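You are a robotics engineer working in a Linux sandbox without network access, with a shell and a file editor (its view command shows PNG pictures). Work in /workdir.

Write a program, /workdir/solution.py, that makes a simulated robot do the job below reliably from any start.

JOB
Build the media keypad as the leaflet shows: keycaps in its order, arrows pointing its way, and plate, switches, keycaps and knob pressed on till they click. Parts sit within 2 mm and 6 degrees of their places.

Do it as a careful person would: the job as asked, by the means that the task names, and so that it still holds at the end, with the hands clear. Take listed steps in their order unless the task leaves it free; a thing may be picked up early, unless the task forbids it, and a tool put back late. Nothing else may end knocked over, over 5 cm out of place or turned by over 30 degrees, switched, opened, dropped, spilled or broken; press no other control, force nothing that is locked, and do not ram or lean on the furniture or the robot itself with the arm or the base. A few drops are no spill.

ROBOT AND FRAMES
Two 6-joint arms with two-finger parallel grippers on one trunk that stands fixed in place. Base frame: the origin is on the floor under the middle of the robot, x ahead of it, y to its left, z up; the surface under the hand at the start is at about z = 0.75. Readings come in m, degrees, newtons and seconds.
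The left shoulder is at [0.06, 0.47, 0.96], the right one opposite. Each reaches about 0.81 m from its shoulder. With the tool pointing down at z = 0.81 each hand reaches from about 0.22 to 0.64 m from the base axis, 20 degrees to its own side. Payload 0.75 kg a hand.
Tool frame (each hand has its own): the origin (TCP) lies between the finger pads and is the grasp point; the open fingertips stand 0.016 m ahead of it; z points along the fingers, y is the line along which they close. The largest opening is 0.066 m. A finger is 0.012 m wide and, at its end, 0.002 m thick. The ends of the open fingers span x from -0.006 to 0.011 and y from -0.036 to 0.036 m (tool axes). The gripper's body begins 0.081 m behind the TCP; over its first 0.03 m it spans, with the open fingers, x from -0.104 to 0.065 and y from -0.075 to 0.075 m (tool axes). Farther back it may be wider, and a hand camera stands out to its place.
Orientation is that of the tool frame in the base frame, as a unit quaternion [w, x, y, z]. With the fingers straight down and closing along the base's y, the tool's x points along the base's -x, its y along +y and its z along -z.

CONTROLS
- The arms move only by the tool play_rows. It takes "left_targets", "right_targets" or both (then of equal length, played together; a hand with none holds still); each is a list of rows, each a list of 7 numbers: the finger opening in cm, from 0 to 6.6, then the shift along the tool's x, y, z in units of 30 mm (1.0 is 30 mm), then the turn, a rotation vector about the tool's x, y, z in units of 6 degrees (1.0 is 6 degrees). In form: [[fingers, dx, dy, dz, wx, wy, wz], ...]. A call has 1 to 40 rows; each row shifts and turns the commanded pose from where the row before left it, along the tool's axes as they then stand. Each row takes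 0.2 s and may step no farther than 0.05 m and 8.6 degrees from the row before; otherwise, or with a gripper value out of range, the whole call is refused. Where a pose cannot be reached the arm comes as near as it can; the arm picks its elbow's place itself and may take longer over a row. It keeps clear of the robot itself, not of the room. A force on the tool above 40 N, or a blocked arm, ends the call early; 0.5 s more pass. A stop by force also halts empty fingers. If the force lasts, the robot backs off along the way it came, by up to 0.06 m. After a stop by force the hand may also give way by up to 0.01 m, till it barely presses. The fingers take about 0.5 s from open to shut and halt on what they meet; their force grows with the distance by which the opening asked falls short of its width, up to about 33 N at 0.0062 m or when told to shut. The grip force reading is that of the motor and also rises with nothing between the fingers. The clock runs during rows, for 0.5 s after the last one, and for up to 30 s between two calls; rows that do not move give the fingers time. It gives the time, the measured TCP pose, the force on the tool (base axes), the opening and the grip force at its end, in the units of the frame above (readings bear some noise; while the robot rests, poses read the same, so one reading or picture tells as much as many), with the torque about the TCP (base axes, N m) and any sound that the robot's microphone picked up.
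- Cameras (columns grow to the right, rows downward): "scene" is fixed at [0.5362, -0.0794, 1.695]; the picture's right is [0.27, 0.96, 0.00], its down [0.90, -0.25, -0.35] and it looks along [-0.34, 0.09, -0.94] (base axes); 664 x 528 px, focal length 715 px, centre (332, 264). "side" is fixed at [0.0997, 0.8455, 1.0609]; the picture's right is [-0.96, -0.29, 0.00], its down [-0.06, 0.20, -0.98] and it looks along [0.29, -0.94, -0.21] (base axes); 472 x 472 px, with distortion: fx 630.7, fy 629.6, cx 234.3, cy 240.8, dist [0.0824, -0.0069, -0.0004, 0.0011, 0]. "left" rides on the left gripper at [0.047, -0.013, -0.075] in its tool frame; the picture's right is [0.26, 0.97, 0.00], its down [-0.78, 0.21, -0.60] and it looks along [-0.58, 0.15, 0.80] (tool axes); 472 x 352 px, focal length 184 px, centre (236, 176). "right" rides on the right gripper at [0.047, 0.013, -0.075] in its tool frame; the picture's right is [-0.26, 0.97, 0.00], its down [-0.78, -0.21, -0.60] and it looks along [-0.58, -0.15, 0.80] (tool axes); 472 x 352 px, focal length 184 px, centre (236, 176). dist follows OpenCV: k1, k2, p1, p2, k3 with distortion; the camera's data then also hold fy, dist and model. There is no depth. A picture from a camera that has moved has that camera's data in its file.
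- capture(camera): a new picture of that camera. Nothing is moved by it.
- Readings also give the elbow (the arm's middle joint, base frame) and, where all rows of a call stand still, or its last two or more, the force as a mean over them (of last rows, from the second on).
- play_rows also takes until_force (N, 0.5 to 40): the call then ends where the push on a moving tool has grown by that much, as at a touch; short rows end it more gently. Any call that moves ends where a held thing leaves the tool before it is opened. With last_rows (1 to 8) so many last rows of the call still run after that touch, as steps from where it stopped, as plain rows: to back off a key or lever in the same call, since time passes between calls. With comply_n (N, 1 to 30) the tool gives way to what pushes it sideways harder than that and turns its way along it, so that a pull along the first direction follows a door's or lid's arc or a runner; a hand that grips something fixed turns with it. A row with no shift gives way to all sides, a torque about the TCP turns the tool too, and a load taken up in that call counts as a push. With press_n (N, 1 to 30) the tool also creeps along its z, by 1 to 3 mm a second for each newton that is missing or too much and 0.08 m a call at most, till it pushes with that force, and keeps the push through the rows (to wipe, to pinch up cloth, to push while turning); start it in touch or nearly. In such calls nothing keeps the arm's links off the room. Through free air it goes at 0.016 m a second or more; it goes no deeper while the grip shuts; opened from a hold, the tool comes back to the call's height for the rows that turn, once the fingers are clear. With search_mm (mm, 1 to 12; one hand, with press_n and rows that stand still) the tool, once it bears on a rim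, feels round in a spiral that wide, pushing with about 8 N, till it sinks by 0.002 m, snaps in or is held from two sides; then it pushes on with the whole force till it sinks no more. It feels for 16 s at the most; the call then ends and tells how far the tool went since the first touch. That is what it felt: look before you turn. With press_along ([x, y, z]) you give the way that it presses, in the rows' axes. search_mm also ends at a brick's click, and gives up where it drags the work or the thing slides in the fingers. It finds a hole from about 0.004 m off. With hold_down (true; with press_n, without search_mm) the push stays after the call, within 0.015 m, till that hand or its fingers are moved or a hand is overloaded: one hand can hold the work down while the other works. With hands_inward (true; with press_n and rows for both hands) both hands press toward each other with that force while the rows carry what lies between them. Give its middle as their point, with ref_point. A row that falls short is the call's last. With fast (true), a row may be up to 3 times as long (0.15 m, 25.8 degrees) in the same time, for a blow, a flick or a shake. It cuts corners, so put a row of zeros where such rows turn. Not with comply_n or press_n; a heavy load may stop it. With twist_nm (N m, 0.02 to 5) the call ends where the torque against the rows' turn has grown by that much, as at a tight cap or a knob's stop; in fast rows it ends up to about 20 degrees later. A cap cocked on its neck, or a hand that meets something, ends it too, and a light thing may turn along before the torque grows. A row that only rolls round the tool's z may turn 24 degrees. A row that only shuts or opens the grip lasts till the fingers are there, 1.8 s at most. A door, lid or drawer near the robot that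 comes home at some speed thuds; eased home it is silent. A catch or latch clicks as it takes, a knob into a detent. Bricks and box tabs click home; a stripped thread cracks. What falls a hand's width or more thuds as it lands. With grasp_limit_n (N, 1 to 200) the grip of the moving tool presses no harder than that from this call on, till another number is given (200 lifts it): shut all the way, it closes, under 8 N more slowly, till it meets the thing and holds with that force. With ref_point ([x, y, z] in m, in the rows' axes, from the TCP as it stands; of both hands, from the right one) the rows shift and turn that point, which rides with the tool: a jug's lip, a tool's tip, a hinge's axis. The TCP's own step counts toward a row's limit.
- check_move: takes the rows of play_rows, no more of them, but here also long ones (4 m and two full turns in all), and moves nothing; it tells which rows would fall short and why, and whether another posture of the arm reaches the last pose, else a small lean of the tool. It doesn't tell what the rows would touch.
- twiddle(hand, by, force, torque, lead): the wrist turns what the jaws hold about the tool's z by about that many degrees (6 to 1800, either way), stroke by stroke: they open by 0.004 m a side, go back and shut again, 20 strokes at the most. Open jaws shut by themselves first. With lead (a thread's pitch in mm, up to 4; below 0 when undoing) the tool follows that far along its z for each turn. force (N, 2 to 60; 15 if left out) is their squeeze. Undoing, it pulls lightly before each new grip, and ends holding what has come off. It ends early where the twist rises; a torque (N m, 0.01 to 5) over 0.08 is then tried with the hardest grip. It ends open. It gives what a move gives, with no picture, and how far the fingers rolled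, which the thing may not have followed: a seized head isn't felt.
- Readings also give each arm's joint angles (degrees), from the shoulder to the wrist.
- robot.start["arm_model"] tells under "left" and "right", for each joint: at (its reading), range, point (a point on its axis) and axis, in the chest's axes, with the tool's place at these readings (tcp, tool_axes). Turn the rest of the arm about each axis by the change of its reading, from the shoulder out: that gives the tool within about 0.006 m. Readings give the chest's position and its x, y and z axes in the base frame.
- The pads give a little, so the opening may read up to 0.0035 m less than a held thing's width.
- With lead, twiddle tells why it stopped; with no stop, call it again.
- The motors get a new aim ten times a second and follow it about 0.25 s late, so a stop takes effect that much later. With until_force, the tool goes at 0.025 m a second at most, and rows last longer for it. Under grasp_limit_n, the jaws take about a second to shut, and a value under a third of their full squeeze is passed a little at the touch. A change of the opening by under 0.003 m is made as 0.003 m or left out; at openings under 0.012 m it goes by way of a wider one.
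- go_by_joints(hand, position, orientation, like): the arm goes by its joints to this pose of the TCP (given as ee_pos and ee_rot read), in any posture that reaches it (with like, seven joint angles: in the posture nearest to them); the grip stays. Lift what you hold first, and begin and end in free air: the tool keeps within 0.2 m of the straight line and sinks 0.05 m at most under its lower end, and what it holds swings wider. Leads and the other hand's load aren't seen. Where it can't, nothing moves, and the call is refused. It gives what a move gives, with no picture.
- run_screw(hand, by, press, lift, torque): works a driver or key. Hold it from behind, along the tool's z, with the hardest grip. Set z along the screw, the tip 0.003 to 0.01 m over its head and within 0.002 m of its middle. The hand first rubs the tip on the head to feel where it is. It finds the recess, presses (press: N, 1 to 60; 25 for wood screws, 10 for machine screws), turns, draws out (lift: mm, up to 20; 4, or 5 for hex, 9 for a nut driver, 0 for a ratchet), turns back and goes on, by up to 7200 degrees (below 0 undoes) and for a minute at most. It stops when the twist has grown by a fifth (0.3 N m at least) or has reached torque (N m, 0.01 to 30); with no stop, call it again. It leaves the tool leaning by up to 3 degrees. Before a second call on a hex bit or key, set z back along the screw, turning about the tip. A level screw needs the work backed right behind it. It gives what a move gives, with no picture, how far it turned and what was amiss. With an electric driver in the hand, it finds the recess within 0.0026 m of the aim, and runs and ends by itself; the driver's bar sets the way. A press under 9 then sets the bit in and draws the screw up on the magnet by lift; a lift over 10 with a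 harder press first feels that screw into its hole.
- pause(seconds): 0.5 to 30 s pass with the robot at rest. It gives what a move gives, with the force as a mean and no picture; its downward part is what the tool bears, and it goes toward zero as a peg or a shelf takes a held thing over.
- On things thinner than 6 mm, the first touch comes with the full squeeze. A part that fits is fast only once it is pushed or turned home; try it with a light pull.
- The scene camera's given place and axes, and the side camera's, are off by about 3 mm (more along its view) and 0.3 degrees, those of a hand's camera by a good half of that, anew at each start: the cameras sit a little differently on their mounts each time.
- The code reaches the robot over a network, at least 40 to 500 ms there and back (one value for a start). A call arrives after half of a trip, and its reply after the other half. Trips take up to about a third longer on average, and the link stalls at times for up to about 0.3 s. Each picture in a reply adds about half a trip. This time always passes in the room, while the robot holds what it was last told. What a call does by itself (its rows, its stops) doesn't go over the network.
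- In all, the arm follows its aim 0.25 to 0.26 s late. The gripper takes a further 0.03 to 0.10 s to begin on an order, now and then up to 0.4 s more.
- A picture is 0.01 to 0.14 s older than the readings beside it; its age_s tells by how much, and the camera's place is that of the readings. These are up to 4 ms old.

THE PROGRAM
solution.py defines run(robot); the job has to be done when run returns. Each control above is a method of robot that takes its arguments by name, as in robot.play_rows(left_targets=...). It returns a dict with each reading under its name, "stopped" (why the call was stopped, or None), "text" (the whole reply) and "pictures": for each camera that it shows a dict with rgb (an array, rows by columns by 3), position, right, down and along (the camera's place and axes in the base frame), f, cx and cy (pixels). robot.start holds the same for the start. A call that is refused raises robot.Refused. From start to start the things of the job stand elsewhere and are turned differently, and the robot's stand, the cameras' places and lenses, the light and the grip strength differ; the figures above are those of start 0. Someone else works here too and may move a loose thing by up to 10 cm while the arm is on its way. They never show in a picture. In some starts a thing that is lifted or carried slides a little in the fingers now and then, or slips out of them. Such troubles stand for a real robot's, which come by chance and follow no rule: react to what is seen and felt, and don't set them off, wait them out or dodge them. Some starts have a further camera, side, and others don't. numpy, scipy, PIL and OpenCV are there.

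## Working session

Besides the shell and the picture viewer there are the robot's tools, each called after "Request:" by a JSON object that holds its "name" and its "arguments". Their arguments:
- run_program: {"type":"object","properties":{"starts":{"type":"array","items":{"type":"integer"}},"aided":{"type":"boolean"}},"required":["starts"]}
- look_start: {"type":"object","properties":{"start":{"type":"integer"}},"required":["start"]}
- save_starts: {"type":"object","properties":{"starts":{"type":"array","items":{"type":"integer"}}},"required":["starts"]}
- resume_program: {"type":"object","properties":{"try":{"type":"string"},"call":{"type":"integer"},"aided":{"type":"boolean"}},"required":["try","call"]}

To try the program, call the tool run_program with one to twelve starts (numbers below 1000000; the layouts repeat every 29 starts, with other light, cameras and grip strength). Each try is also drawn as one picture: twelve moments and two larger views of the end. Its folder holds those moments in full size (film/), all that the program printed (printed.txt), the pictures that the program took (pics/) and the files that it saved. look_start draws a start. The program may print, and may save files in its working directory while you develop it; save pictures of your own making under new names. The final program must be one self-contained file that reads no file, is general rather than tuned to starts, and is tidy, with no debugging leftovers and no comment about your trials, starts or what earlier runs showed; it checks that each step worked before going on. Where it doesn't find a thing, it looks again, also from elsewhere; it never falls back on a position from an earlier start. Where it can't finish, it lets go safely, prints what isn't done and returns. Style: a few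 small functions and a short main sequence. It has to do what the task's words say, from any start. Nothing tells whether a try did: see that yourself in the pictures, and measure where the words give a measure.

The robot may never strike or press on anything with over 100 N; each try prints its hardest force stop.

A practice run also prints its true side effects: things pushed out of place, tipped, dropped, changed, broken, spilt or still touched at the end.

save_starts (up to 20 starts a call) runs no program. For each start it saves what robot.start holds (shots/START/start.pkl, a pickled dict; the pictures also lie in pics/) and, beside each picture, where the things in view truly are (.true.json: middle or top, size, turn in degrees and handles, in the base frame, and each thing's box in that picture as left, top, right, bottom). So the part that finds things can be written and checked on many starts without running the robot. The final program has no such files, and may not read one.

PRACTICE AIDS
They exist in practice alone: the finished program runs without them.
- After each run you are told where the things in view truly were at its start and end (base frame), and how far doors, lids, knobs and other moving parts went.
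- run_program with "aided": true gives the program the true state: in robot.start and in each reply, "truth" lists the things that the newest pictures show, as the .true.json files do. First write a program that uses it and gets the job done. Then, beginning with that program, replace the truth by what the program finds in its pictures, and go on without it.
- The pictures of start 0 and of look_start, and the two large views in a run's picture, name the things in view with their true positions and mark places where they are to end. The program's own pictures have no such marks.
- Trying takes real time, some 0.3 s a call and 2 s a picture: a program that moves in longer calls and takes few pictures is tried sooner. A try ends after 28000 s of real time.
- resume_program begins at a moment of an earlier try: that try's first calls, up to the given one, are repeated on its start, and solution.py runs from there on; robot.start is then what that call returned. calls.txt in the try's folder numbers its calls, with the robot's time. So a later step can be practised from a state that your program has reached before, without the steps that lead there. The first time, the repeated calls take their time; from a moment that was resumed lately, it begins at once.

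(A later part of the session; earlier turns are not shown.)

```bash
cd /workdir && sed -n 1420,1880p solution.py
```

```text
    arm.slide(backed(goal, -1), 2 * MM)
    arm.release()
    bench.loose.append(Thing(centre(kind, pose), None, kind))
    arm.slide(backed(goal, APPROACH))
    return bench.loose[-1]


def move_into_the_open(bench, thing, arm, grasp, width):
    """Carries a hemmed-in part to a free spot as it lies."""
    pose = reach_for(bench, arm, thing, grasp, width)
    arm.set_grip(0)
    level = flat(*centre(thing.kind, pose), np.arctan2(-arm.pose[0, 1], arm.pose[1, 1]))
    width, corners = max(arm.width / MM, 9), carry(inv(level) @ pose, thing.kind.corners)
    arm.take(replace(thing.kind, width=width, middle=0, rests=(0,), corners=corners), level, width, corners.mean(0))
    arm.slide(raised(backed(arm.pose, 10), 20))
    set_down(bench, arm).kind = thing.kind


def make_room(bench, thing, worth):
    """Moves the part, or else a neighbour, into the open if that takes less effort than `worth`; tells whether it did."""
    near = sorted(bench.loose, key=lambda other: gap(other.point, thing.point))
    for other in [other for other in near if gap(other.point, thing.point) < 45 * MM]:
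        if other.pose is None:
            inspect(bench, other)
        if other not in bench.loose:
            return True
        arm, grasp, cost, width = choose_any_grasp(bench, other)
        if cost < worth:
            move_into_the_open(bench, other, arm, grasp, width)
            return True
    return False


def fetch(bench, kind, seat):
    """Gets a part of this kind upright into the left hand; gives the tool's pose that would seat it."""
    for moves in range(12):
        thing = find(bench, kind)
        arm, grasp, cost = choose_grasp(bench, thing, bench.keypad.pose @ seat, 3 * moves)
        if cost > 18 + 3 * moves and make_room(bench, thing, cost - 6):
            continue
        if cost == np.inf:
            raise Missing(f"no hand can get at the {kind.name}")
        pick_up(bench, arm, thing, grasp)
        if arm is bench.left and carry(inv(arm.held), FINGERTIP)[2] / MM > kind.hold - 3.5:
            tools = [tool for tool in seated_tools(bench, seat) if strain(arm, tool) < np.inf]
            if tools:
                return min(tools, key=lambda tool: strain(arm, tool))
        set_down(bench, arm)
    raise Trouble(f"the {kind.name} would not come upright")


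# ---------------------------------------------------------------- moving the long parts

CIRCUIT_SEAT, PLATE_SEAT, PLATE_REST, PIN_TOP = 19.2, 20.6, 21.5, 25
KEY_TWINS = shift(KEY_X[:, None, None] * MM * X) @ HALF_TURNS @ shift(-KEY_X[2] * MM * X)     # moves that lay key on key
ASIDE = np.array([(0, 0)] * 5 + [(size * x, size * y) for size in (0.8, 1.6) for x, y in ((1, 0), (-1, 0), (0, 1), (0, -1))]) * MM


def lower(arm, goal, entry):
    """Lowers the held part, which meets its counterpart `entry` mm above the goal; gives how many mm above it stays."""
    arm.settle(raised(goal, entry + 2.5), -Z)
    for height in np.linspace(entry - 2, -1, 2 if entry < 8 else 4):
        arm.slide(raised(goal, height), 1.5 * MM)
        above = (arm.pose - goal)[2, 3] / MM
        if above > height + 5:
            break
    return above


def look_along(bench, part, tool, height):
    """A picture of the whole length of a long part, with the hand turned as `tool` is if that can be."""
    arm, level = bench.use(bench.left), flat(*carry(part.pose, np.median(part.edges[:, 2]) * Z), yaw_of(part.pose))
    offsets, faults = np.array([[-38, 25], [-18, 40], [2, 10]]), np.array([[0, 8], [4, 10], [8, 16]])     # along it and across
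    poses = np.array([level @ QUARTER_TURNS[i] @ gripping(height, x=x[i % 2]) for x in offsets for i in range(4)])
    arm.grip, relief = 62 * MM, bench.relief()
    costs = effort(arm, poses, relief, arm.grip) - 20 * poses[:, :3, 0] @ tool[:3, 0] + np.tile(faults, 2).ravel()
    if costs.min() == np.inf:
        raise Trouble(f"the left hand cannot get over the {part.name}")
    travel(arm, poses[np.argmin(costs)], relief)
    return arm.look()


def measure_big(bench, part, tool):
    view = look_along(bench, part, tool, 30)
    (pose, quality), (_, reversed_quality) = [locate(view, part.edges, guess, (3, 3, 1, 0.3, 0.6, 1)) for guess in part.pose @ HALF_TURNS]
    if quality < max(0.3, reversed_quality - 0.08):
        part.lost = True
        raise Trouble(f"the {part.name} is no longer where it was")
    part.pose = pose


def fit_leaning(bench, part, guess, eye):
    """Looks closely at a part whose height and tilt a view from afar left open; gives how well it fits, and its pose."""
    part.pose, ray = guess, eye - guess[:3, 3]
    view = look_along(bench, part, guess, 50)
    height, roll, pitch = np.mgrid[-5:26:5, -15:16:15, -12:13:4].reshape(3, -1)
    guesses = shift(np.outer(height, ray / ray[2] * MM)) @ guess @ turn(np.c_[roll, pitch, 0 * roll] * DEG) @ HALF_TURNS[:, None]
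    for _ in range(2):
        fits = [refine([view], part.edges, each, (2, 2, 2, 5, 2, 1.5)) for each in guesses.reshape(-1, 4, 4)]
        pose, quality = max(fits, key=lambda fit: fit[1])
        guesses = pose @ KEY_TWINS
    return quality + 0.3 * part.painted(view, part.paint_in(view, bench.board), pose), pose


def find_big(bench, part):
    """Finds a long part that fell or was moved: roughly from afar, then with the hand camera."""
    fits = [(0, part.pose)]
    for view in overviews(bench, [bench.left]):
        for guess in bench.spot_big(view, part):
            with suppress(Trouble):
                fits.append(fit_leaning(bench, part, guess, view.pose[:3, 3]))
            score, part.pose = max(fits, key=lambda fit: fit[0])
            if score > 0.8 - 0.05 * len(fits):
                part.lost = False
                return
    raise Trouble(f"the {part.name} is not to be found")


def measure_held_big(arm):
    """Brings the pose of the held long part up to date; it may have swung about the fingertips."""
    arm.check_hold()
    view, fits = arm.look(), []
    for swing in (0, -6, 6, -12, 12, -18, 18, -25, 25):
        guess = arm.pose @ shift(FINGERTIP) @ about(Y, swing * DEG) @ shift(-FINGERTIP) @ arm.held
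        pose, quality = locate(view, arm.part.edges, guess, (2.5, 1, 1.5, 1, 2, 1))
        fits.append((quality - 0.05 * bool(swing), pose))
        if quality > 0.45:
            break
    arm.held = inv(arm.pose) @ max(fits, key=lambda fit: fit[0])[1]


def lay_down(bench, part, place, entry=6):
    """Lays the held long part on the place, trying again a little aside where it catches."""
    arm = bench.left
    travel(arm, raised(place @ inv(arm.held), 25), bench.relief(without=part))
    for aside in ASIDE:
        arm.slide(raised(place @ inv(arm.held), entry + 7))
        measure_held_big(arm)
        goal = place @ shift([*aside, 0]) @ inv(arm.held)
        if lower(arm, goal, entry) < entry / 2 + 0.5:
            break
    arm.release()
    part.pose, part.lost = place, False
    arm.slide(backed(goal, 35))


def choose_big_grasp(bench, part, places, by_handle, off_middle):
    """The least cost of taking a long part to one of the places; that place's number; the grasp, its width and middle."""
    arm, steps = bench.left, np.arange(-2, 3)
    x, width, hold = part.handle if by_handle else (0, part.width, part.hold)
    if by_handle:
        grasps = shift(x * MM * X) @ QUARTER_TURNS[1::2] @ gripping(hold, 10 * steps[:, None] * DEG)
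    else:
        grasps = HALF_TURNS @ shift(15 * steps[:, None, None] * MM * X) @ gripping(hold)
    grasps = grasps.reshape(-1, 4, 4)
    costs = effort(arm, raised(part.pose @ grasps, 5), bench.relief(without=part), (width + 12) * MM).clip(0, 99)
    costs += strain(arm, part.pose @ grasps) + (np.repeat(steps, 2) - off_middle * np.sign(-grasps[:, 0, 0])) ** 2
    costs = costs + strain(arm, places[:, None] @ grasps)
    place, grasp = np.unravel_index(np.argmin(costs), costs.shape)
    return costs.min(), place, grasps[grasp], width, np.array([x, 0, hold + 2]) * MM


def lift_big(bench, part, grasp, width, middle):
    arm = bench.left
    measure_big(bench, part, part.pose @ grasp)
    arm.grip, goal = (width + 12) * MM, part.pose @ grasp
    arm.shunned.append(goal)
    travel(arm, backed(goal, APPROACH), bench.relief())
    arm.slide(backed(goal, 16))
    arm.settle(backed(goal, 10), goal[:3, 2], MM)
    arm.slide(goal, 3 * MM)
    part.lost = True
    arm.take(part, part.pose, width, middle)
    arm.slide(raised(arm.pose, 40))


def take_big(bench, part, places, base=None, by_handle=(False,), off_middle=0):
    """Lifts a long part for the handiest of these places, which lie on the part `base` if one is given; gives that place."""
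    frame = lambda: base.pose if base else np.eye(4)
    options = [choose_big_grasp(bench, part, frame() @ places, way, off_middle) for way in by_handle]
    cost, number, grasp, width, middle = min(options, key=lambda option: option[0])
    if cost == np.inf:
        part.lost = True
        raise Trouble(f"the left hand cannot get at the {part.name}")
    if base:
        measure_big(bench, base, base.pose @ places[number] @ grasp)
    lift_big(bench, part, grasp, width, middle)
    return frame() @ places[number]


def too_far(bench, poses):
    """By how many mm the keypad at these poses would lie beyond where the left hand works well."""
    return np.maximum(gap(carry(poses, at_height(oblong(110, 1), 0)), bench.left.shoulder).max(-1) / MM - 520, 0)


def mat_places(bench, part):
    """Places for a long part on the mat, the one under it first, and what each costs for being cramped."""
    x, y, yaw = np.mgrid[-200:100:8, -70:71:8, 0:180:15].reshape(3, -1)
    places = bench.board @ shift(np.c_[x, y, 0 * x] * MM) @ about(Z, yaw * DEG)
    places = np.vstack([[flat(*part.pose[:2, 3], MAT_Z, yaw_of(part.pose))], places])
    body = carry(places, at_height(np.vstack([along_outline(oblong(160, y), 8) for y in (1, 24, 46)]), 1))
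    room = bench.relief(without=part).room(body)
    costs = 16 * np.exp(-room / 3)
    costs[1:] += 999 * ((room < 2) | (off_board(bench.board, body).max(1) > 0))[1:]
    return places, costs


def handy_places(bench):
    """A clear place for the keypad within good reach, either way round, and as near as may be to where it is."""
    places, costs = mat_places(bench, bench.keypad)
    costs += too_far(bench, places) / 5 + gap(places[:, :3, 3], places[0, :3, 3]) / (50 * MM)
    return places[np.argmin(costs)] @ HALF_TURNS


def draw_keypad_near(bench):
    keypad = bench.keypad
    if too_far(bench, keypad.pose) > 40:
        places = handy_places(bench)
        if too_far(bench, places[0]) < too_far(bench, keypad.pose) - 10:
            lay_down(bench, keypad, take_big(bench, keypad, places))


def tip_off(bench, off_middle):
    """Tilts the keypad to both sides, low over the mat, so that whatever lies loose on it slides off."""
    arm, keypad = bench.left, bench.keypad
    place = take_big(bench, keypad, handy_places(bench), off_middle=off_middle)
    relief = bench.relief(without=keypad)
    x, y, height, yaw = np.mgrid[-200:201:25, -20:21:20, 70:101:15, 0:360:30].reshape(4, -1)
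    spots = carry(bench.board, np.c_[x, y, height] * MM)
    apart = gap(spots[:, None], carry(place, keypad.corners)).min(1) / MM
    for side in (-1, 1):
        points = np.vstack([hand_points(arm.width), carry(arm.held, keypad.corners)])
        poses = pointing_down(spots, yaw * DEG) @ about(X, side * np.array([[0], [25], [50], [70]]) * DEG)
        q = arm.joints_for(poses)
        able = ((q > LOWEST + np.array([0, 0, 32, 0, 30, 0]) * DEG) & (q < HIGHEST) & (abs(q - q[0]) < 2)).all((0, 2))
        able[able] = (relief.room(carry(raised(poses[1:, able], -12), points)) >= 3).all(0)
        best = np.argmax(999 * able + np.minimum(apart, 110) - height - abs(x) / 5 - abs(y) / 2)
        if able[best]:
            travel(arm, poses[0, best], relief)
            arm.play(arm.aim_for(q[[1, 2, 3, 3, 3, 3, 3, 3, 2, 1, 0], best]))
            measure_held_big(arm)
    lay_down(bench, keypad, place)
    bench.survey()


def back_on_stands(bench, part):
    if not part.on_stands():
        by_handle = (True, False) if part.hold > 0 else (True,)       # a thin part's sides give no hold on the mat
        lay_down(bench, part, take_big(bench, part, part.home @ HALF_TURNS, by_handle=by_handle))


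def put_on_pins(bench, part, base, places, entry):
    """Takes the part from its stands and lays it over the case's pins, at one of these places on the base."""
    place = take_big(bench, part, places, base)
    lay_down(bench, part, place, entry)
    measure_big(bench, part, bench.left.pose)
    if not part.lies_at(place):
        raise Trouble(f"the {part.name} does not lie on its pins")


# ---------------------------------------------------------------- building the keypad

def push_till_click(arm, most, clicks):
    """Pushes down with up to about `most` newtons till more than `clicks` were heard; gives the lowest z of the tool."""
    rest, levels = arm.joints, [arm.pose[2, 3]]
    with suppress(Stopped):
        for force in range(14, most + 1, 6):
            if arm.clicks == clicks and np.ptp(levels) < 7 * MM:
                arm.push(rest, force, 3)
                levels.append(arm.pose[2, 3])
    arm.push(rest, 0)
    return min(levels)


def press_on(arm, top, width):
    """Presses this spot home with the fingertips this far apart; tells whether it clicked or else is firm at its height."""
    poses, clicks = top @ HALF_TURNS @ gripping(0), arm.clicks
    goal = poses[np.argmin(abs(arm.joints_for(poses) - arm.joints).max(1))]
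    arm.slide(raised(goal, 14))
    arm.set_grip(width * MM)
    arm.settle(raised(goal, 7), -Z)
    arm.slide(goal, 2 * MM)
    lowest = push_till_click(arm, 56, clicks)
    arm.slide(raised(goal, 20))
    return arm.clicks > clicks or -2 * MM < goal[2, 3] - lowest < 3 * MM


def lifted(edges, height, x=0):
    return edges + np.pad([x * MM, 0, height * MM], (0, 13))


def fit_circuit_board(bench):
    back_on_stands(bench, bench.circuit)
    draw_keypad_near(bench)
    put_on_pins(bench, bench.circuit, bench.keypad, raised(HALF_TURNS, CIRCUIT_SEAT), PIN_TOP - CIRCUIT_SEAT)


def fit_plate(bench):
    arm, (plate, circuit, keypad) = bench.left, bench.big
    if not arm.clicks:
        back_on_stands(bench, plate)
        measure_big(bench, circuit, arm.pose)
        if not circuit.lies_at(raised(keypad.pose @ HALF_TURNS, CIRCUIT_SEAT)):
            fit_circuit_board(bench)
        put_on_pins(bench, plate, circuit, raised(HALF_TURNS[:1], PLATE_REST - CIRCUIT_SEAT), PIN_TOP - PLATE_REST)
        if not press_on(arm, raised(circuit.pose, PLATE_SEAT + 5 - CIRCUIT_SEAT), 28):
            raise Trouble("the plate did not go down")
    keypad.name, keypad.pose, keypad.edges = "keypad", raised(plate.pose, -PLATE_REST), lifted(PLATE_EDGES, PLATE_SEAT)
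    keypad.blocks += [(oblong(160, 46), PLATE_SEAT + 5), (disc(16, KNOB_X), CIRCUIT_SEAT + 20)]
    bench.big = [keypad]


def look_at_seat(bench, seat, give):
    """Measures the held part and the keypad in one picture; gives the keypad's pose, whose height may `give` so many mm."""
    arm, keypad = bench.left, bench.keypad
    view = arm.look()
    measure_held(arm, view)
    view.hide(carry(inv(arm.true_mount()) @ arm.held, arm.part.corners))
    pose, quality = locate(view, keypad.edges, keypad.pose, (2, 2, give, 0.4, 0.4, 1), keypad.pose @ seat)
    if quality < 0.25:
        keypad.lost = True
        raise Trouble("the keypad is no longer where it was")
    return pose


def line_up(bench, seat, goal):
    """Holds the part over its seat and looks at both; gives a better goal for the tool."""
    arm = bench.left
    arm.slide(raised(goal, arm.part.entry + 6))
    bench.keypad.pose = look_at_seat(bench, seat, 0.5)
    for tool in seated_tools(bench, seat):
        if tool[:3, 0] @ goal[:3, 0] > 0.8:
            return tool
    raise Trouble(f"the {arm.part.name} has turned in the fingers")


def has_entered(bench, seat, leeway):
    """Whether a picture shows the held part near enough to its seat to be pushed home."""
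    arm = bench.left
    x, y, z = (inv(look_at_seat(bench, seat, 2) @ seat) @ arm.pose @ arm.held)[:3, 3] / MM
    return np.hypot(x, y) + max(z, 0) < arm.part.play + leeway


def sits_true(bench, kind, seat):
    """Whether a picture shows a part of this kind squarely in the seat."""
    view, keypad = bench.left.look(), bench.keypad
    place = locate(view, keypad.edges, keypad.pose, (2, 2, 2, 0.4, 0.4, 1), keypad.pose @ seat)[0] @ seat
    pose, quality = locate(view, kind.edges, place, (2, 2, 0.3, 1, 1, 2))
    return quality > 0.3 and gap(pose[:3, 3], place[:3, 3]) < 1.5 * MM


def press_home(bench, kind, seat):
    """Presses on the part in the seat; tells whether it clicked, or else both feels and looks right."""
    arm, clicks = bench.left, bench.left.clicks
    firm = press_on(arm, raised(bench.keypad.pose @ seat, kind.top), kind.width - 10)
    return arm.clicks > clicks or firm and sits_true(bench, kind, seat)


def insert(bench, seat, goal):
    """Pushes the held part into its seat till it clicks, trying again a little aside where it catches."""
    arm, keypad, kind = bench.left, bench.keypad, bench.left.part
    travel(arm, raised(goal, kind.entry + 20), bench.relief(without=keypad))
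    for tried, aside in enumerate(ASIDE):
        goal, clicks = line_up(bench, seat, goal), arm.clicks
        lower(arm, shift(rotate(keypad.pose, np.r_[aside, 0])) @ goal, kind.entry)
        if arm.clicks > clicks or has_entered(bench, seat, tried / 4):
            push_till_click(arm, 32, clicks)
            if arm.clicks > clicks or has_entered(bench, seat, tried / 4 + 0.3):
                break
    else:
        raise Trouble(f"the {kind.name} would not go in")
    arm.release()
    arm.slide(raised(goal, 22))
    if arm.clicks == clicks and not press_home(bench, kind, seat):
        raise Trouble(f"the {kind.name} did not click")


def put_right(bench, kind, seat):
    """Clears the keypad of loose parts. If one has stayed in the seat, presses it home; tells whether one has."""
    bench.tips += 1
    tip_off(bench, np.sign(seat[0, 3]) * (-1) ** bench.tips)
    measure_big(bench, bench.keypad, bench.keypad.pose @ gripping(0))
    return press_home(bench, kind, seat)


def fit_small(bench, kind, x):
    keypad, seat = bench.keypad, shift(np.array([x, 0, kind.seat]) * MM)
    draw_keypad_near(bench)
    try:
        if bench.wary:
            find(bench, kind, sum(KEY_X >= x) if kind is SWITCH else 1)
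        bench.wary = False
        insert(bench, seat, fetch(bench, kind, seat))
    except Missing:
        if not put_right(bench, kind, seat):
            raise
    own = lifted(kind.edges, kind.seat, x)
    covered = (abs(keypad.edges[:, :2] / MM - [x, 0]) < kind.width / 2 + 0.5).all(1)
    keypad.edges = np.vstack([keypad.edges[~covered], own[own[:, 2] > (PLATE_SEAT + 5.1) * MM]])
    keypad.blocks.append((oblong(kind.width, x=x), kind.seat + kind.corners[:, 2].max() / MM))


# ---------------------------------------------------------------- the whole job

def free_hands(bench):
    """Lifts both hands clear and puts down what they hold."""
    for arm in bench.arms:
        if arm.part and not arm.holds():
            arm.release()
        arm.slide(raised(arm.pose, 30))
        if isinstance(arm.part, Big):
            lay_down(bench, arm.part, arm.part.pose)
        elif arm.part:
            set_down(bench, arm)


def recover(bench):
    bench.wary = True
    free_hands(bench)
    for part in bench.big:
        if part.lost:
            find_big(bench, part)
    bench.survey()


def attempt(bench, step, arguments, tries=8):
    """Does the step; after any trouble it frees the hands, looks at everything anew and tries again."""
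    for tried in range(1, tries + 1):
        try:
            if tried > 1 and step is not Bench.get_ready:
                recover(bench)
            return step(bench, *arguments)
        except Trouble:
            if tried == tries:
                raise


def run(robot):
    bench = Bench(robot)
    steps = [("finding the parts", Bench.get_ready), ("the circuit board", fit_circuit_board), ("the plate", fit_plate)]
    steps += [(f"switch {number}", fit_small, SWITCH, x) for number, x in enumerate(KEY_X, 1)]
    steps += [(f"the {kind.name}", fit_small, kind, x) for kind, x in zip(KEYCAPS + [KNOB], [*KEY_X, KNOB_X])]
    for done, (_, step, *arguments) in enumerate(steps):
        try:
            attempt(bench, step, arguments)
        except Trouble as trouble:
            print(f"Stopped, as {trouble}. Not done:", ", ".join(name for name, *_ in steps[done:]))
            if not done:
                return
            with suppress(Trouble):
                free_hands(bench)
            break
    with suppress(Trouble):
        bench.park(*bench.arms)
```

Request:
{"name": "run_program", "arguments": {"starts": [1000,1001,1002,1003,1004,1005,1006,1007,1008,1009,1010,1011], "aided": false}}

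```text
start 1000: the program ran to its end; ended at 1131 s after 766 calls; force stops 0; side effects: none; picture: runs/090_start1000/film.png
truly, at the start (base frame, m): keypad case middle [0.267, 0.228, 0.774], turned 89.0 degrees; keypad circuit board middle [0.385, 0.405, 0.779], turned -90.0 degrees; switch plate middle [0.295, 0.405, 0.771], turned -90.0 degrees; key switch middle [0.315, -0.035, 0.768], turned 6.0 degrees; key switch middle [0.422, 0.007, 0.768], turned -104.0 degrees; key switch middle [0.459, 0.072, 0.757], turned -99.0 degrees; key switch middle [0.343, -0.083, 0.768], turned -35.0 degrees; key switch middle [0.22, 0.01, 0.758], turned 115.0 degrees; keycap middle [0.286, -0.114, 0.754], turned -90.0 degrees; keycap middle [0.313, 0.02, 0.765], turned 168.0 degrees; keycap middle [0.244, -0.046, 0.765], turned -13.0 degrees; keycap middle [0.438, -0.063, 0.765], turned 152.0 degrees; keycap middle [0.379, -0.077, 0.765], turned 63.0 degrees; knurled knob middle [0.365, -0.009, 0.769], turned 141.0 degrees; project board middle [0.34, 0.21, 0.759], turned -90.0 degrees; leaflet middle [0.568, 0.21, 0.883], turned -90.0 degrees
truly, at the end (base frame, m): keypad case middle [0.267, 0.227, 0.774], turned 89.0 degrees; keypad circuit board middle [0.266, 0.227, 0.79], turned -91.0 degrees; switch plate middle [0.267, 0.227, 0.784], turned -91.0 degrees; key switch middle [0.267, 0.223, 0.789], turned 0.0 degrees; key switch middle [0.267, 0.243, 0.789], turned -1.0 degrees; key switch middle [0.267, 0.281, 0.789], turned -1.0 degrees; key switch middle [0.266, 0.204, 0.789], turned -2.0 degrees; keycap middle [0.267, 0.281, 0.797], turned -90.0 degrees; keycap middle [0.267, 0.262, 0.797], turned -91.0 degrees; keycap middle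 [0.267, 0.243, 0.797], turned -90.0 degrees; keycap middle [0.267, 0.223, 0.797], turned 179.0 degrees; keycap middle [0.266, 0.204, 0.797], turned 180.0 degrees; knurled knob middle [0.265, 0.175, 0.796], turned 145.0 degrees; steel parts dish middle [0.38, 0.61, 0.771], turned 0.0 degrees; ruler middle [0.251, 0.696, 0.751], turned -90.0 degrees; project board middle [0.34, 0.21, 0.759], turned -90.0 degrees

start 1001: the program ran to its end; ended at 1056 s after 693 calls; force stops 0; side effects: none; picture: runs/090_start1001/film.png
truly, at the start (base frame, m): keypad case middle [0.382, 0.248, 0.774], turned 168.0 degrees; keypad circuit board middle [0.435, 0.405, 0.779], turned -90.0 degrees; switch plate middle [0.345, 0.405, 0.771], turned -90.0 degrees; key switch middle [0.304, -0.057, 0.768], turned 123.0 degrees; key switch middle [0.297, 0.087, 0.768], turned -36.0 degrees; key switch middle [0.514, 0.181, 0.757], turned 57.0 degrees; key switch middle [0.358, -0.11, 0.757], turned 10.0 degrees; key switch middle [0.358, 0.017, 0.768], turned -174.0 degrees; keycap middle [0.299, 0.175, 0.765], turned 139.0 degrees; keycap middle [0.491, 0.108, 0.765], turned 97.0 degrees; keycap middle [0.419, 0.118, 0.765], turned -67.0 degrees; keycap middle [0.418, 0.081, 0.765], turned -87.0 degrees; keycap middle [0.432, 0.032, 0.765], turned 171.0 degrees; knurled knob middle [0.461, -0.066, 0.769], turned -177.0 degrees; project board middle [0.39, 0.21, 0.759], turned -90.0 degrees; precision screwdriver middle [0.623, -0.071, 0.756], turned -6.0 degrees
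truly, at the end (base frame, m): keypad case middle [0.379, 0.249, 0.774], turned 169.0 degrees; keypad circuit board middle [0.379, 0.249, 0.79], turned -11.0 degrees; switch plate middle [0.379, 0.249, 0.784], turned -11.0 degrees; key switch middle [0.401, 0.245, 0.789], turned 79.0 degrees; key switch middle [0.382, 0.249, 0.789], turned -101.0 degrees; key switch middle [0.345, 0.256, 0.789], turned -101.0 degrees; key switch middle [0.326, 0.26, 0.789], turned 169.0 degrees; key switch middle [0.363, 0.252, 0.789], turned -11.0 degrees; keycap middle [0.326, 0.26, 0.797], turned -11.0 degrees; keycap middle [0.345, 0.256, 0.797], turned -12.0 degrees; keycap middle [0.363, 0.252, 0.797], turned -11.0 degrees; keycap middle [0.382, 0.249, 0.797], turned 169.0 degrees; keycap middle [0.401, 0.245, 0.797], turned -11.0 degrees; knurled knob middle [0.43, 0.239, 0.796], turned 22.0 degrees; steel parts dish middle [0.43, 0.61, 0.771], turned 0.0 degrees; ruler middle [0.288, 0.702, 0.751], turned -89.0 degrees

start 1002: the program ran to its end; ended at 2135 s after 1409 calls; force stops 2, the hardest at 46 N; side effects: none; picture: runs/090_start1002/film.png
truly, at the start (base frame, m): keypad case middle [0.276, 0.177, 0.774], turned -105.0 degrees; keypad circuit board middle [0.385, 0.355, 0.779], turned -90.0 degrees; switch plate middle [0.295, 0.355, 0.771], turned -90.0 degrees; key switch middle [0.246, 0.062, 0.768], turned 28.0 degrees; key switch middle [0.36, 0.104, 0.768], turned -97.0 degrees; key switch middle [0.318, -0.109, 0.768], turned 114.0 degrees; key switch middle [0.347, -0.005, 0.768], turned -83.0 degrees; key switch middle [0.24, 0.016, 0.768], turned -35.0 degrees; keycap middle [0.334, -0.057, 0.765], turned -163.0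 degrees; keycap middle [0.238, -0.036, 0.765], turned 19.0 degrees; keycap middle [0.403, -0.145, 0.754], turned 180.0 degrees; keycap middle [0.428, 0.079, 0.765], turned -66.0 degrees; keycap middle [0.381, -0.033, 0.765], turned 63.0 degrees; knurled knob middle [0.244, -0.119, 0.769], turned -175.0 degrees; project board middle [0.34, 0.16, 0.759], turned -90.0 degrees; leaflet middle [0.561, 0.167, 0.883], turned -91.0 degrees
truly, at the end (base frame, m): keypad case middle [0.274, 0.187, 0.774], turned -90.0 degrees; keypad circuit board middle [0.274, 0.186, 0.79], turned -90.0 degrees; switch plate middle [0.274, 0.187, 0.784], turned -90.0 degrees; key switch middle [0.274, 0.241, 0.789], turned -89.0 degrees; key switch middle [0.274, 0.203, 0.789], turned -90.0 degrees; key switch middle [0.274, 0.222, 0.789], turned -90.0 degrees; key switch middle [0.274, 0.164, 0.789], turned -90.0 degrees; key switch middle [0.274, 0.184, 0.789], turned 0.0 degrees; keycap middle [0.274, 0.241, 0.797], turned -89.0 degrees; keycap middle [0.274, 0.222, 0.797], turned -89.0 degrees; keycap middle [0.274, 0.203, 0.797], turned -91.0 degrees; keycap middle [0.274, 0.184, 0.797], turned -179.0 degrees; keycap middle [0.274, 0.164, 0.797], turned -1.0 degrees; knurled knob middle [0.274, 0.134, 0.796], turned -22.0 degrees; steel parts dish middle [0.374, 0.549, 0.771], turned -4.0 degrees; ruler middle [0.241, 0.645, 0.751], turned -91.0 degrees

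start 1003: the program ran to its end; ended at 1287 s after 796 calls; force stops 0; side effects: none; picture: runs/090_start1003/film.png
truly, at the start (base frame, m): keypad case middle [0.376, 0.121, 0.774], turned 5.0 degrees; keypad circuit board middle [0.423, 0.26, 0.779], turned -89.0 degrees; switch plate middle [0.333, 0.258, 0.771], turned -89.0 degrees; key switch middle [0.3, -0.131, 0.768], turned -90.0 degrees; key switch middle [0.473, 0.032, 0.768], turned 35.0 degrees; key switch middle [0.313, 0.035, 0.768], turned -15.0 degrees; key switch middle [0.374, -0.013, 0.768], turned 18.0 degrees; key switch middle [0.319, -0.215, 0.768], turned 14.0 degrees; keycap middle [0.386, -0.224, 0.765], turned 72.0 degrees; keycap middle [0.505, -0.196, 0.754], turned -169.0 degrees; keycap middle [0.441, -0.255, 0.754], turned -160.0 degrees; keycap middle [0.428, 0.025, 0.765], turned 16.0 degrees; keycap middle [0.473, -0.225, 0.765], turned -16.0 degrees; knurled knob middle [0.506, -0.111, 0.76], turned -88.0 degrees; project board middle [0.382, 0.064, 0.759], turned -89.0 degrees; leaflet middle [0.618, 0.06, 0.883], turned -90.0 degrees
truly, at the end (base frame, m): keypad case middle [0.373, 0.125, 0.774], turned 7.0 degrees; keypad circuit board middle [0.373, 0.125, 0.79], turned -173.0 degrees; switch plate middle [0.373, 0.125, 0.784], turned -173.0 degrees; key switch middle [0.351, 0.122, 0.789], turned -83.0 degrees; key switch middle [0.427, 0.132, 0.789], turned -83.0 degrees; key switch middle [0.389, 0.127, 0.789], turned -83.0 degrees; key switch middle [0.408, 0.129, 0.789], turned 6.0 degrees; key switch middle [0.37, 0.125, 0.789], turned -173.0 degrees; keycap middle [0.427, 0.132, 0.797], turned -173.0 degrees; keycap middle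 [0.408, 0.129, 0.797], turned -172.0 degrees; keycap middle [0.389, 0.127, 0.797], turned -173.0 degrees; keycap middle [0.37, 0.125, 0.797], turned -82.0 degrees; keycap middle [0.351, 0.122, 0.797], turned -83.0 degrees; knurled knob middle [0.322, 0.119, 0.796], turned 165.0 degrees; ruler middle [0.29, 0.562, 0.751], turned -91.0 degrees; steel parts dish middle [0.44, 0.454, 0.771], turned 2.0 degrees

start 1004: the program ran to its end; ended at 1179 s after 863 calls; force stops 0; side effects: none; picture: runs/090_start1004/film.png
truly, at the start (base frame, m): keypad case middle [0.279, 0.146, 0.774], turned 45.0 degrees; keypad circuit board middle [0.385, 0.355, 0.779], turned -90.0 degrees; switch plate middle [0.295, 0.355, 0.771], turned -90.0 degrees; key switch middle [0.292, -0.113, 0.768], turned -111.0 degrees; key switch middle [0.46, -0.004, 0.757], turned 104.0 degrees; key switch middle [0.385, 0.026, 0.768], turned -178.0 degrees; key switch middle [0.355, -0.059, 0.768], turned -132.0 degrees; key switch middle [0.456, -0.138, 0.757], turned 136.0 degrees; keycap middle [0.413, -0.071, 0.765], turned -136.0 degrees; keycap middle [0.437, 0.132, 0.765], turned -124.0 degrees; keycap middle [0.436, 0.08, 0.765], turned -7.0 degrees; keycap middle [0.396, -0.162, 0.754], turned -34.0 degrees; keycap middle [0.313, -0.055, 0.765], turned 1.0 degrees; knurled knob middle [0.25, -0.101, 0.769], turned -112.0 degrees; project board middle [0.34, 0.16, 0.759], turned -90.0 degrees; leaflet middle [0.568, 0.16, 0.883], turned -90.0 degrees
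truly, at the end (base frame, m): keypad case middle [0.276, 0.148, 0.774], turned 44.0 degrees; keypad circuit board middle [0.276, 0.149, 0.79], turned -136.0 degrees; switch plate middle [0.276, 0.148, 0.784], turned -136.0 degrees; key switch middle [0.26, 0.133, 0.789], turned 133.0 degrees; key switch middle [0.302, 0.172, 0.789], turned -137.0 degrees; key switch middle [0.315, 0.185, 0.789], turned 134.0 degrees; key switch middle [0.288, 0.159, 0.789], turned 42.0 degrees; key switch middle [0.274, 0.146, 0.789], turned -46.0 degrees; keycap middle [0.315, 0.185, 0.797], turned -137.0 degrees; keycap middle [0.302, 0.172, 0.797], turned -136.0 degrees; keycap middle [0.288, 0.159, 0.797], turned -136.0 degrees; keycap middle [0.274, 0.146, 0.797], turned 134.0 degrees; keycap middle [0.26, 0.133, 0.797], turned -45.0 degrees; knurled knob middle [0.239, 0.113, 0.796], turned -112.0 degrees; steel parts dish middle [0.376, 0.556, 0.771], turned -3.0 degrees; ruler middle [0.241, 0.628, 0.751], turned -89.0 degrees

start 1005: the program ran to its end; ended at 1145 s after 785 calls; force stops 0; side effects: none; picture: runs/090_start1005/film.png
truly, at the start (base frame, m): keypad case middle [0.444, 0.155, 0.774], turned -90.0 degrees; keypad circuit board middle [0.435, 0.35, 0.779], turned -90.0 degrees; switch plate middle [0.345, 0.351, 0.771], turned -90.0 degrees; key switch middle [0.441, 0.046, 0.768], turned -146.0 degrees; key switch middle [0.458, -0.102, 0.768], turned -37.0 degrees; key switch middle [0.341, -0.191, 0.757], turned -1.0 degrees; key switch middle [0.302, 0.024, 0.768], turned 73.0 degrees; key switch middle [0.332, -0.081, 0.77], turned -90.0 degrees; keycap middle [0.396, 0.043, 0.765], turned 129.0 degrees; keycap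 middle [0.404, -0.033, 0.765], turned 132.0 degrees; keycap middle [0.396, 0.086, 0.765], turned 37.0 degrees; keycap middle [0.355, 0.126, 0.765], turned -95.0 degrees; keycap middle [0.297, -0.09, 0.765], turned -30.0 degrees; knurled knob middle [0.385, -0.131, 0.769], turned 67.0 degrees; project board middle [0.389, 0.155, 0.759], turned -90.0 degrees; precision screwdriver middle [0.623, -0.121, 0.756], turned -6.0 degrees
truly, at the end (base frame, m): keypad case middle [0.439, 0.158, 0.774], turned -91.0 degrees; keypad circuit board middle [0.439, 0.158, 0.79], turned 89.0 degrees; switch plate middle [0.439, 0.158, 0.784], turned 89.0 degrees; key switch middle [0.439, 0.142, 0.789], turned 179.0 degrees; key switch middle [0.438, 0.104, 0.789], turned -1.0 degrees; key switch middle [0.438, 0.123, 0.789], turned 180.0 degrees; key switch middle [0.439, 0.161, 0.789], turned -91.0 degrees; key switch middle [0.439, 0.18, 0.789], turned -91.0 degrees; keycap middle [0.438, 0.104, 0.797], turned 88.0 degrees; keycap middle [0.438, 0.123, 0.797], turned 90.0 degrees; keycap middle [0.439, 0.142, 0.797], turned 88.0 degrees; keycap middle [0.439, 0.161, 0.797], turned 89.0 degrees; keycap middle [0.439, 0.18, 0.797], turned 179.0 degrees; knurled knob middle [0.439, 0.21, 0.796], turned -21.0 degrees; steel parts dish middle [0.42, 0.553, 0.771], turned -1.0 degrees; ruler middle [0.301, 0.692, 0.751], turned -87.0 degrees

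start 1006: the program ran to its end; ended at 1308 s after 980 calls; force stops 0; side effects: none; picture: runs/090_start1006/film.png
truly, at the start (base frame, m): keypad case middle [0.435, 0.246, 0.774], turned 173.0 degrees; keypad circuit board middle [0.485, 0.405, 0.779], turned -90.0 degrees; switch plate middle [0.395, 0.405, 0.771], turned -90.0 degrees; key switch middle [0.343, 0.05, 0.768], turned 146.0 degrees; key switch middle [0.317, 0.241, 0.757], turned -144.0 degrees; key switch middle [0.556, -0.113, 0.758], turned -9.0 degrees; key switch middle [0.443, 0.184, 0.768], turned 135.0 degrees; key switch middle [0.542, 0.018, 0.768], turned 161.0 degrees; keycap middle [0.327, 0.015, 0.761], turned -112.0 degrees; keycap middle [0.345, 0.146, 0.765], turned 174.0 degrees; keycap middle [0.414, -0.081, 0.765], turned -25.0 degrees; keycap middle [0.312, -0.043, 0.754], turned 69.0 degrees; keycap middle [0.33, 0.106, 0.762], turned 47.0 degrees; knurled knob middle [0.484, -0.071, 0.769], turned -107.0 degrees; steel parts dish middle [0.476, 0.605, 0.771], turned -1.0 degrees; project board middle [0.44, 0.21, 0.759], turned -90.0 degrees
truly, at the end (base frame, m): keypad case middle [0.43, 0.248, 0.774], turned 173.0 degrees; keypad circuit board middle [0.43, 0.248, 0.79], turned -7.0 degrees; switch plate middle [0.43, 0.248, 0.784], turned -7.0 degrees; key switch middle [0.433, 0.248, 0.789], turned 84.0 degrees; key switch middle [0.376, 0.255, 0.789], turned 83.0 degrees; key switch middle [0.395, 0.252, 0.789], turned 83.0 degrees; key switch middle [0.452, 0.245, 0.789], turned -96.0 degrees; key switch middle [0.414, 0.25, 0.789], turned -96.0 degrees; keycap middle [0.376, 0.255, 0.797], turned -6.0 degrees; keycap middle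 [0.395, 0.252, 0.797], turned -7.0 degrees; keycap middle [0.414, 0.25, 0.797], turned -7.0 degrees; keycap middle [0.433, 0.248, 0.797], turned -8.0 degrees; keycap middle [0.452, 0.245, 0.797], turned -6.0 degrees; knurled knob middle [0.481, 0.242, 0.796], turned 104.0 degrees; steel parts dish middle [0.476, 0.605, 0.771], turned -1.0 degrees; ruler middle [0.363, 0.752, 0.751], turned -89.0 degrees

start 1007: the program ran to its end; ended at 1446 s after 1031 calls; force stops 0; side effects: none; picture: runs/090_start1007/film.png
truly, at the start (base frame, m): keypad case middle [0.39, 0.032, 0.774], turned 139.0 degrees; keypad circuit board middle [0.484, 0.207, 0.779], turned -90.0 degrees; switch plate middle [0.394, 0.207, 0.771], turned -90.0 degrees; key switch middle [0.523, -0.212, 0.768], turned -40.0 degrees; key switch middle [0.454, -0.085, 0.768], turned -66.0 degrees; key switch middle [0.346, -0.069, 0.768], turned -150.0 degrees; key switch middle [0.406, -0.147, 0.768], turned 176.0 degrees; key switch middle [0.359, -0.192, 0.768], turned -112.0 degrees; keycap middle [0.538, -0.269, 0.765], turned -36.0 degrees; keycap middle [0.488, -0.195, 0.765], turned -5.0 degrees; keycap middle [0.452, -0.275, 0.765], turned -75.0 degrees; keycap middle [0.404, -0.278, 0.765], turned 106.0 degrees; keycap middle [0.532, -0.17, 0.765], turned -12.0 degrees; knurled knob middle [0.426, -0.209, 0.769], turned -148.0 degrees; project board middle [0.439, 0.012, 0.759], turned -90.0 degrees; leaflet middle [0.668, 0.01, 0.883], turned -90.0 degrees
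truly, at the end (base frame, m): keypad case middle [0.407, 0.053, 0.774], turned -135.0 degrees; keypad circuit board middle [0.407, 0.053, 0.79], turned -135.0 degrees; switch plate middle [0.407, 0.053, 0.784], turned -135.0 degrees; key switch middle [0.432, 0.078, 0.789], turned -136.0 degrees; key switch middle [0.419, 0.064, 0.789], turned -45.0 degrees; key switch middle [0.446, 0.091, 0.789], turned -45.0 degrees; key switch middle [0.392, 0.038, 0.789], turned 45.0 degrees; key switch middle [0.405, 0.051, 0.789], turned 135.0 degrees; keycap middle [0.446, 0.091, 0.797], turned -136.0 degrees; keycap middle [0.432, 0.078, 0.797], turned -136.0 degrees; keycap middle [0.419, 0.064, 0.797], turned -136.0 degrees; keycap middle [0.405, 0.051, 0.797], turned 44.0 degrees; keycap middle [0.392, 0.038, 0.797], turned 134.0 degrees; knurled knob middle [0.37, 0.017, 0.796], turned 1.0 degrees; ruler middle [0.348, 0.492, 0.751], turned -88.0 degrees; steel parts dish middle [0.488, 0.4, 0.771], turned -1.0 degrees

start 1008: the program ran to its end; ended at 1160 s after 840 calls; force stops 0; side effects: none; picture: runs/090_start1008/film.png
truly, at the start (base frame, m): keypad case middle [0.445, 0.11, 0.774], turned -90.0 degrees; keypad circuit board middle [0.435, 0.305, 0.779], turned -90.0 degrees; switch plate middle [0.345, 0.305, 0.771], turned -90.0 degrees; key switch middle [0.259, 0.087, 0.757], turned -46.0 degrees; key switch middle [0.368, 0.065, 0.768], turned -63.0 degrees; key switch middle [0.414, -0.157, 0.768], turned 120.0 degrees; key switch middle [0.327, 0.063, 0.768], turned -162.0 degrees; key switch middle [0.295, -0.056, 0.768], turned -67.0 degrees; keycap middle [0.479, -0.091, 0.765], turned 96.0 degrees; keycap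 middle [0.287, -0.208, 0.754], turned 172.0 degrees; keycap middle [0.464, 0.005, 0.765], turned -152.0 degrees; keycap middle [0.429, -0.105, 0.765], turned -107.0 degrees; keycap middle [0.381, -0.191, 0.762], turned 50.0 degrees; knurled knob middle [0.302, 0.0, 0.769], turned 137.0 degrees; project board middle [0.39, 0.11, 0.759], turned -90.0 degrees; leaflet middle [0.618, 0.11, 0.883], turned -90.0 degrees
truly, at the end (base frame, m): keypad case middle [0.408, 0.135, 0.774], turned 16.0 degrees; keypad circuit board middle [0.408, 0.135, 0.79], turned -164.0 degrees; switch plate middle [0.408, 0.135, 0.784], turned -164.0 degrees; key switch middle [0.46, 0.15, 0.789], turned 16.0 degrees; key switch middle [0.387, 0.129, 0.789], turned 15.0 degrees; key switch middle [0.405, 0.134, 0.789], turned -164.0 degrees; key switch middle [0.424, 0.14, 0.789], turned -164.0 degrees; key switch middle [0.442, 0.145, 0.789], turned 105.0 degrees; keycap middle [0.46, 0.15, 0.797], turned -164.0 degrees; keycap middle [0.442, 0.145, 0.797], turned -164.0 degrees; keycap middle [0.424, 0.14, 0.797], turned -165.0 degrees; keycap middle [0.405, 0.134, 0.797], turned -164.0 degrees; keycap middle [0.387, 0.129, 0.797], turned 105.0 degrees; knurled knob middle [0.358, 0.121, 0.796], turned 165.0 degrees; ruler middle [0.291, 0.581, 0.751], turned -90.0 degrees; steel parts dish middle [0.43, 0.51, 0.771], turned 0.0 degrees

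start 1009: the program ran to its end; ended at 1128 s after 793 calls; force stops 0; side effects: none; picture: runs/090_start1009/film.png
truly, at the start (base frame, m): keypad case middle [0.35, 0.091, 0.774], turned 28.0 degrees; keypad circuit board middle [0.384, 0.261, 0.779], turned -90.0 degrees; switch plate middle [0.294, 0.261, 0.771], turned -90.0 degrees; key switch middle [0.243, -0.132, 0.768], turned -160.0 degrees; key switch middle [0.435, -0.094, 0.768], turned -8.0 degrees; key switch middle [0.278, -0.256, 0.757], turned -36.0 degrees; key switch middle [0.314, -0.012, 0.768], turned 42.0 degrees; key switch middle [0.24, -0.019, 0.768], turned 85.0 degrees; keycap middle [0.423, -0.148, 0.765], turned -9.0 degrees; keycap middle [0.249, -0.054, 0.765], turned 16.0 degrees; keycap middle [0.429, -0.272, 0.754], turned 93.0 degrees; keycap middle [0.387, -0.023, 0.765], turned -107.0 degrees; keycap middle [0.237, -0.192, 0.765], turned -58.0 degrees; knurled knob middle [0.358, -0.213, 0.769], turned 105.0 degrees; leaflet middle [0.568, 0.06, 0.883], turned -90.0 degrees; project board middle [0.339, 0.066, 0.759], turned -90.0 degrees
truly, at the end (base frame, m): keypad case middle [0.348, 0.093, 0.774], turned 29.0 degrees; keypad circuit board middle [0.347, 0.093, 0.79], turned -151.0 degrees; switch plate middle [0.348, 0.093, 0.784], turned -151.0 degrees; key switch middle [0.328, 0.082, 0.789], turned -151.0 degrees; key switch middle [0.345, 0.091, 0.789], turned 119.0 degrees; key switch middle [0.395, 0.119, 0.789], turned 29.0 degrees; key switch middle [0.378, 0.11, 0.789], turned -151.0 degrees; key switch middle [0.362, 0.101, 0.789], turned -150.0 degrees; keycap middle [0.395, 0.119, 0.797], turned -151.0 degrees; keycap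 middle [0.378, 0.11, 0.797], turned -151.0 degrees; keycap middle [0.362, 0.101, 0.797], turned -151.0 degrees; keycap middle [0.345, 0.091, 0.797], turned -62.0 degrees; keycap middle [0.328, 0.082, 0.797], turned 121.0 degrees; knurled knob middle [0.302, 0.068, 0.796], turned -62.0 degrees; ruler middle [0.254, 0.556, 0.751], turned -87.0 degrees; steel parts dish middle [0.378, 0.456, 0.771], turned -5.0 degrees

start 1010: the program ran to its end; ended at 1339 s after 848 calls; force stops 0; side effects: none; picture: runs/090_start1010/film.png
truly, at the start (base frame, m): keypad case middle [0.438, 0.12, 0.774], turned 12.0 degrees; keypad circuit board middle [0.491, 0.255, 0.779], turned -92.0 degrees; switch plate middle [0.401, 0.258, 0.771], turned -92.0 degrees; key switch middle [0.321, 0.103, 0.758], turned 161.0 degrees; key switch middle [0.421, 0.022, 0.768], turned -138.0 degrees; key switch middle [0.452, -0.153, 0.768], turned 88.0 degrees; key switch middle [0.408, -0.026, 0.768], turned -38.0 degrees; key switch middle [0.349, -0.06, 0.768], turned 107.0 degrees; keycap middle [0.381, 0.038, 0.765], turned -180.0 degrees; keycap middle [0.373, -0.218, 0.765], turned 102.0 degrees; keycap middle [0.405, -0.263, 0.754], turned 55.0 degrees; keycap middle [0.487, -0.134, 0.765], turned 112.0 degrees; keycap middle [0.344, -0.122, 0.765], turned -132.0 degrees; knurled knob middle [0.315, -0.198, 0.76], turned 85.0 degrees; project board middle [0.439, 0.062, 0.759], turned -92.0 degrees; leaflet middle [0.668, 0.06, 0.883], turned -90.0 degrees
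truly, at the end (base frame, m): keypad case middle [0.437, 0.122, 0.774], turned 12.0 degrees; keypad circuit board middle [0.436, 0.123, 0.79], turned 12.0 degrees; switch plate middle [0.437, 0.122, 0.784], turned 12.0 degrees; key switch middle [0.384, 0.111, 0.789], turned 12.0 degrees; key switch middle [0.44, 0.123, 0.789], turned 13.0 degrees; key switch middle [0.458, 0.127, 0.789], turned -168.0 degrees; key switch middle [0.402, 0.115, 0.789], turned 12.0 degrees; key switch middle [0.421, 0.119, 0.789], turned 102.0 degrees; keycap middle [0.384, 0.111, 0.797], turned 12.0 degrees; keycap middle [0.402, 0.115, 0.797], turned 12.0 degrees; keycap middle [0.421, 0.119, 0.797], turned 12.0 degrees; keycap middle [0.44, 0.123, 0.797], turned 102.0 degrees; keycap middle [0.458, 0.127, 0.797], turned -78.0 degrees; knurled knob middle [0.487, 0.133, 0.796], turned 33.0 degrees; ruler middle [0.347, 0.538, 0.751], turned -89.0 degrees; power resistor middle [0.431, 0.632, 0.758], turned -84.0 degrees

start 1011: the program ran to its end; ended at 1242 s after 886 calls; force stops 0; side effects: none; picture: runs/090_start1011/film.png
truly, at the start (base frame, m): keypad case middle [0.343, 0.12, 0.774], turned 1.0 degrees; keypad circuit board middle [0.374, 0.252, 0.779], turned -90.0 degrees; switch plate middle [0.284, 0.253, 0.771], turned -90.0 degrees; key switch middle [0.373, -0.215, 0.768], turned 79.0 degrees; key switch middle [0.385, -0.1, 0.768], turned -179.0 degrees; key switch middle [0.305, 0.036, 0.768], turned -61.0 degrees; key switch middle [0.343, -0.052, 0.768], turned -153.0 degrees; key switch middle [0.276, -0.213, 0.768], turned 6.0 degrees; keycap middle [0.253, 0.036, 0.765], turned -142.0 degrees; keycap middle [0.43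, -0.259, 0.754], turned -172.0 degrees; keycap middle [0.412, -0.182, 0.765], turned -8.0 degrees; keycap middle [0.415, -0.05, 0.765], turned -129.0 degrees; keycap middle [0.325, -0.263, 0.754], turned -114.0 degrees; knurled knob middle [0.428, -0.102, 0.769], turned -146.0 degrees; project board middle [0.327, 0.057, 0.759], turned -90.0 degrees; leaflet middle [0.568, 0.06, 0.883], turned -90.0 degrees
truly, at the end (base frame, m): keypad case middle [0.341, 0.125, 0.774], turned 1.0 degrees; keypad circuit board middle [0.34, 0.125, 0.79], turned -179.0 degrees; switch plate middle [0.341, 0.125, 0.784], turned -179.0 degrees; key switch middle [0.319, 0.124, 0.789], turned -89.0 degrees; key switch middle [0.338, 0.125, 0.789], turned -89.0 degrees; key switch middle [0.395, 0.126, 0.789], turned 91.0 degrees; key switch middle [0.376, 0.125, 0.789], turned 1.0 degrees; keycap middle [0.395, 0.126, 0.797], turned -179.0 degrees; keycap middle [0.376, 0.125, 0.797], turned -178.0 degrees; keycap middle [0.357, 0.125, 0.797], turned -179.0 degrees; keycap middle [0.338, 0.125, 0.797], turned -179.0 degrees; keycap middle [0.319, 0.124, 0.797], turned 1.0 degrees; knurled knob middle [0.288, 0.124, 0.796], turned 51.0 degrees; ruler middle [0.257, 0.556, 0.751], turned -90.0 degrees; steel parts dish middle [0.375, 0.455, 0.771], turned -1.0 degrees; power resistor middle [0.375, 0.63, 0.758], turned -89.0 degrees
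```

```bash
cd /workdir && ls runs/090_start1000 runs/090_start1000/film && ls runs/090_start1000/pics | tail -5 && for s in $(seq 1000 1011); do echo "$s: $(cat runs/090_start$s/printed.txt | wc -c) bytes printed"; done; ls start0/pics; cat tools/t_seq.py | head -40
```

```text
runs/090_start1000:
calls.txt
film
film.png
pics
printed.txt
solution.py

runs/090_start1000/film:
00_0s.png
01_34s.png
02_82s.png
03_118s.png
04_166s.png
05_270s.png
06_380s.png
07_584s.png
08_685s.png
09_800s.png
10_991s.png
11_1131s.png
795_left.png
804_left.json
804_left.png
810_left.json
810_left.png
1000: 0 bytes printed
1001: 0 bytes printed
1002: 0 bytes printed
1003: 0 bytes printed
1004: 0 bytes printed
1005: 0 bytes printed
1006: 0 bytes printed
1007: 0 bytes printed
1008: 0 bytes printed
1009: 0 bytes printed
1010: 0 bytes printed
1011: 0 bytes printed
000_left.json
000_left.png
000_right.json
000_right.png
000_scene.json
000_scene.png
000_side.json
000_side.png
import sys,glob,re
for d in sorted(sum([glob.glob(f'/workdir/runs/{a}*') for a in sys.argv[1:]],[])):
    print(d); out=''; n=0
    for l in open(d+'/out.txt'):
        l=l.strip()
        if l.startswith(('> fit_','end')):
            if n>2 or '!' in out: print(out)
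            out='  '+' '.join(l.split()[2:6:2]); n=0
        elif l.startswith('> pick_up') or l.startswith('> move_into'):
            m=re.search(r'Thing\((\S+).*\[ *(\S+) +(\S+) +(\S+)\] T(\d+)',l); out+=' | %s%s %s,%s,%s T%s'%('open ' if 'move_into' in l else '',m[1][:3]+('R' if 'right' in l else 'L'),m[2][:-1],m[3][:-1],m[4][:-1],m[5]); n+=1
        elif l.startswith('TROUBLE'): out+=' !'+l[8:40]
        elif l.startswith(('> look_over','> tip','> clear')): out+=' !'+l[2:11]
```

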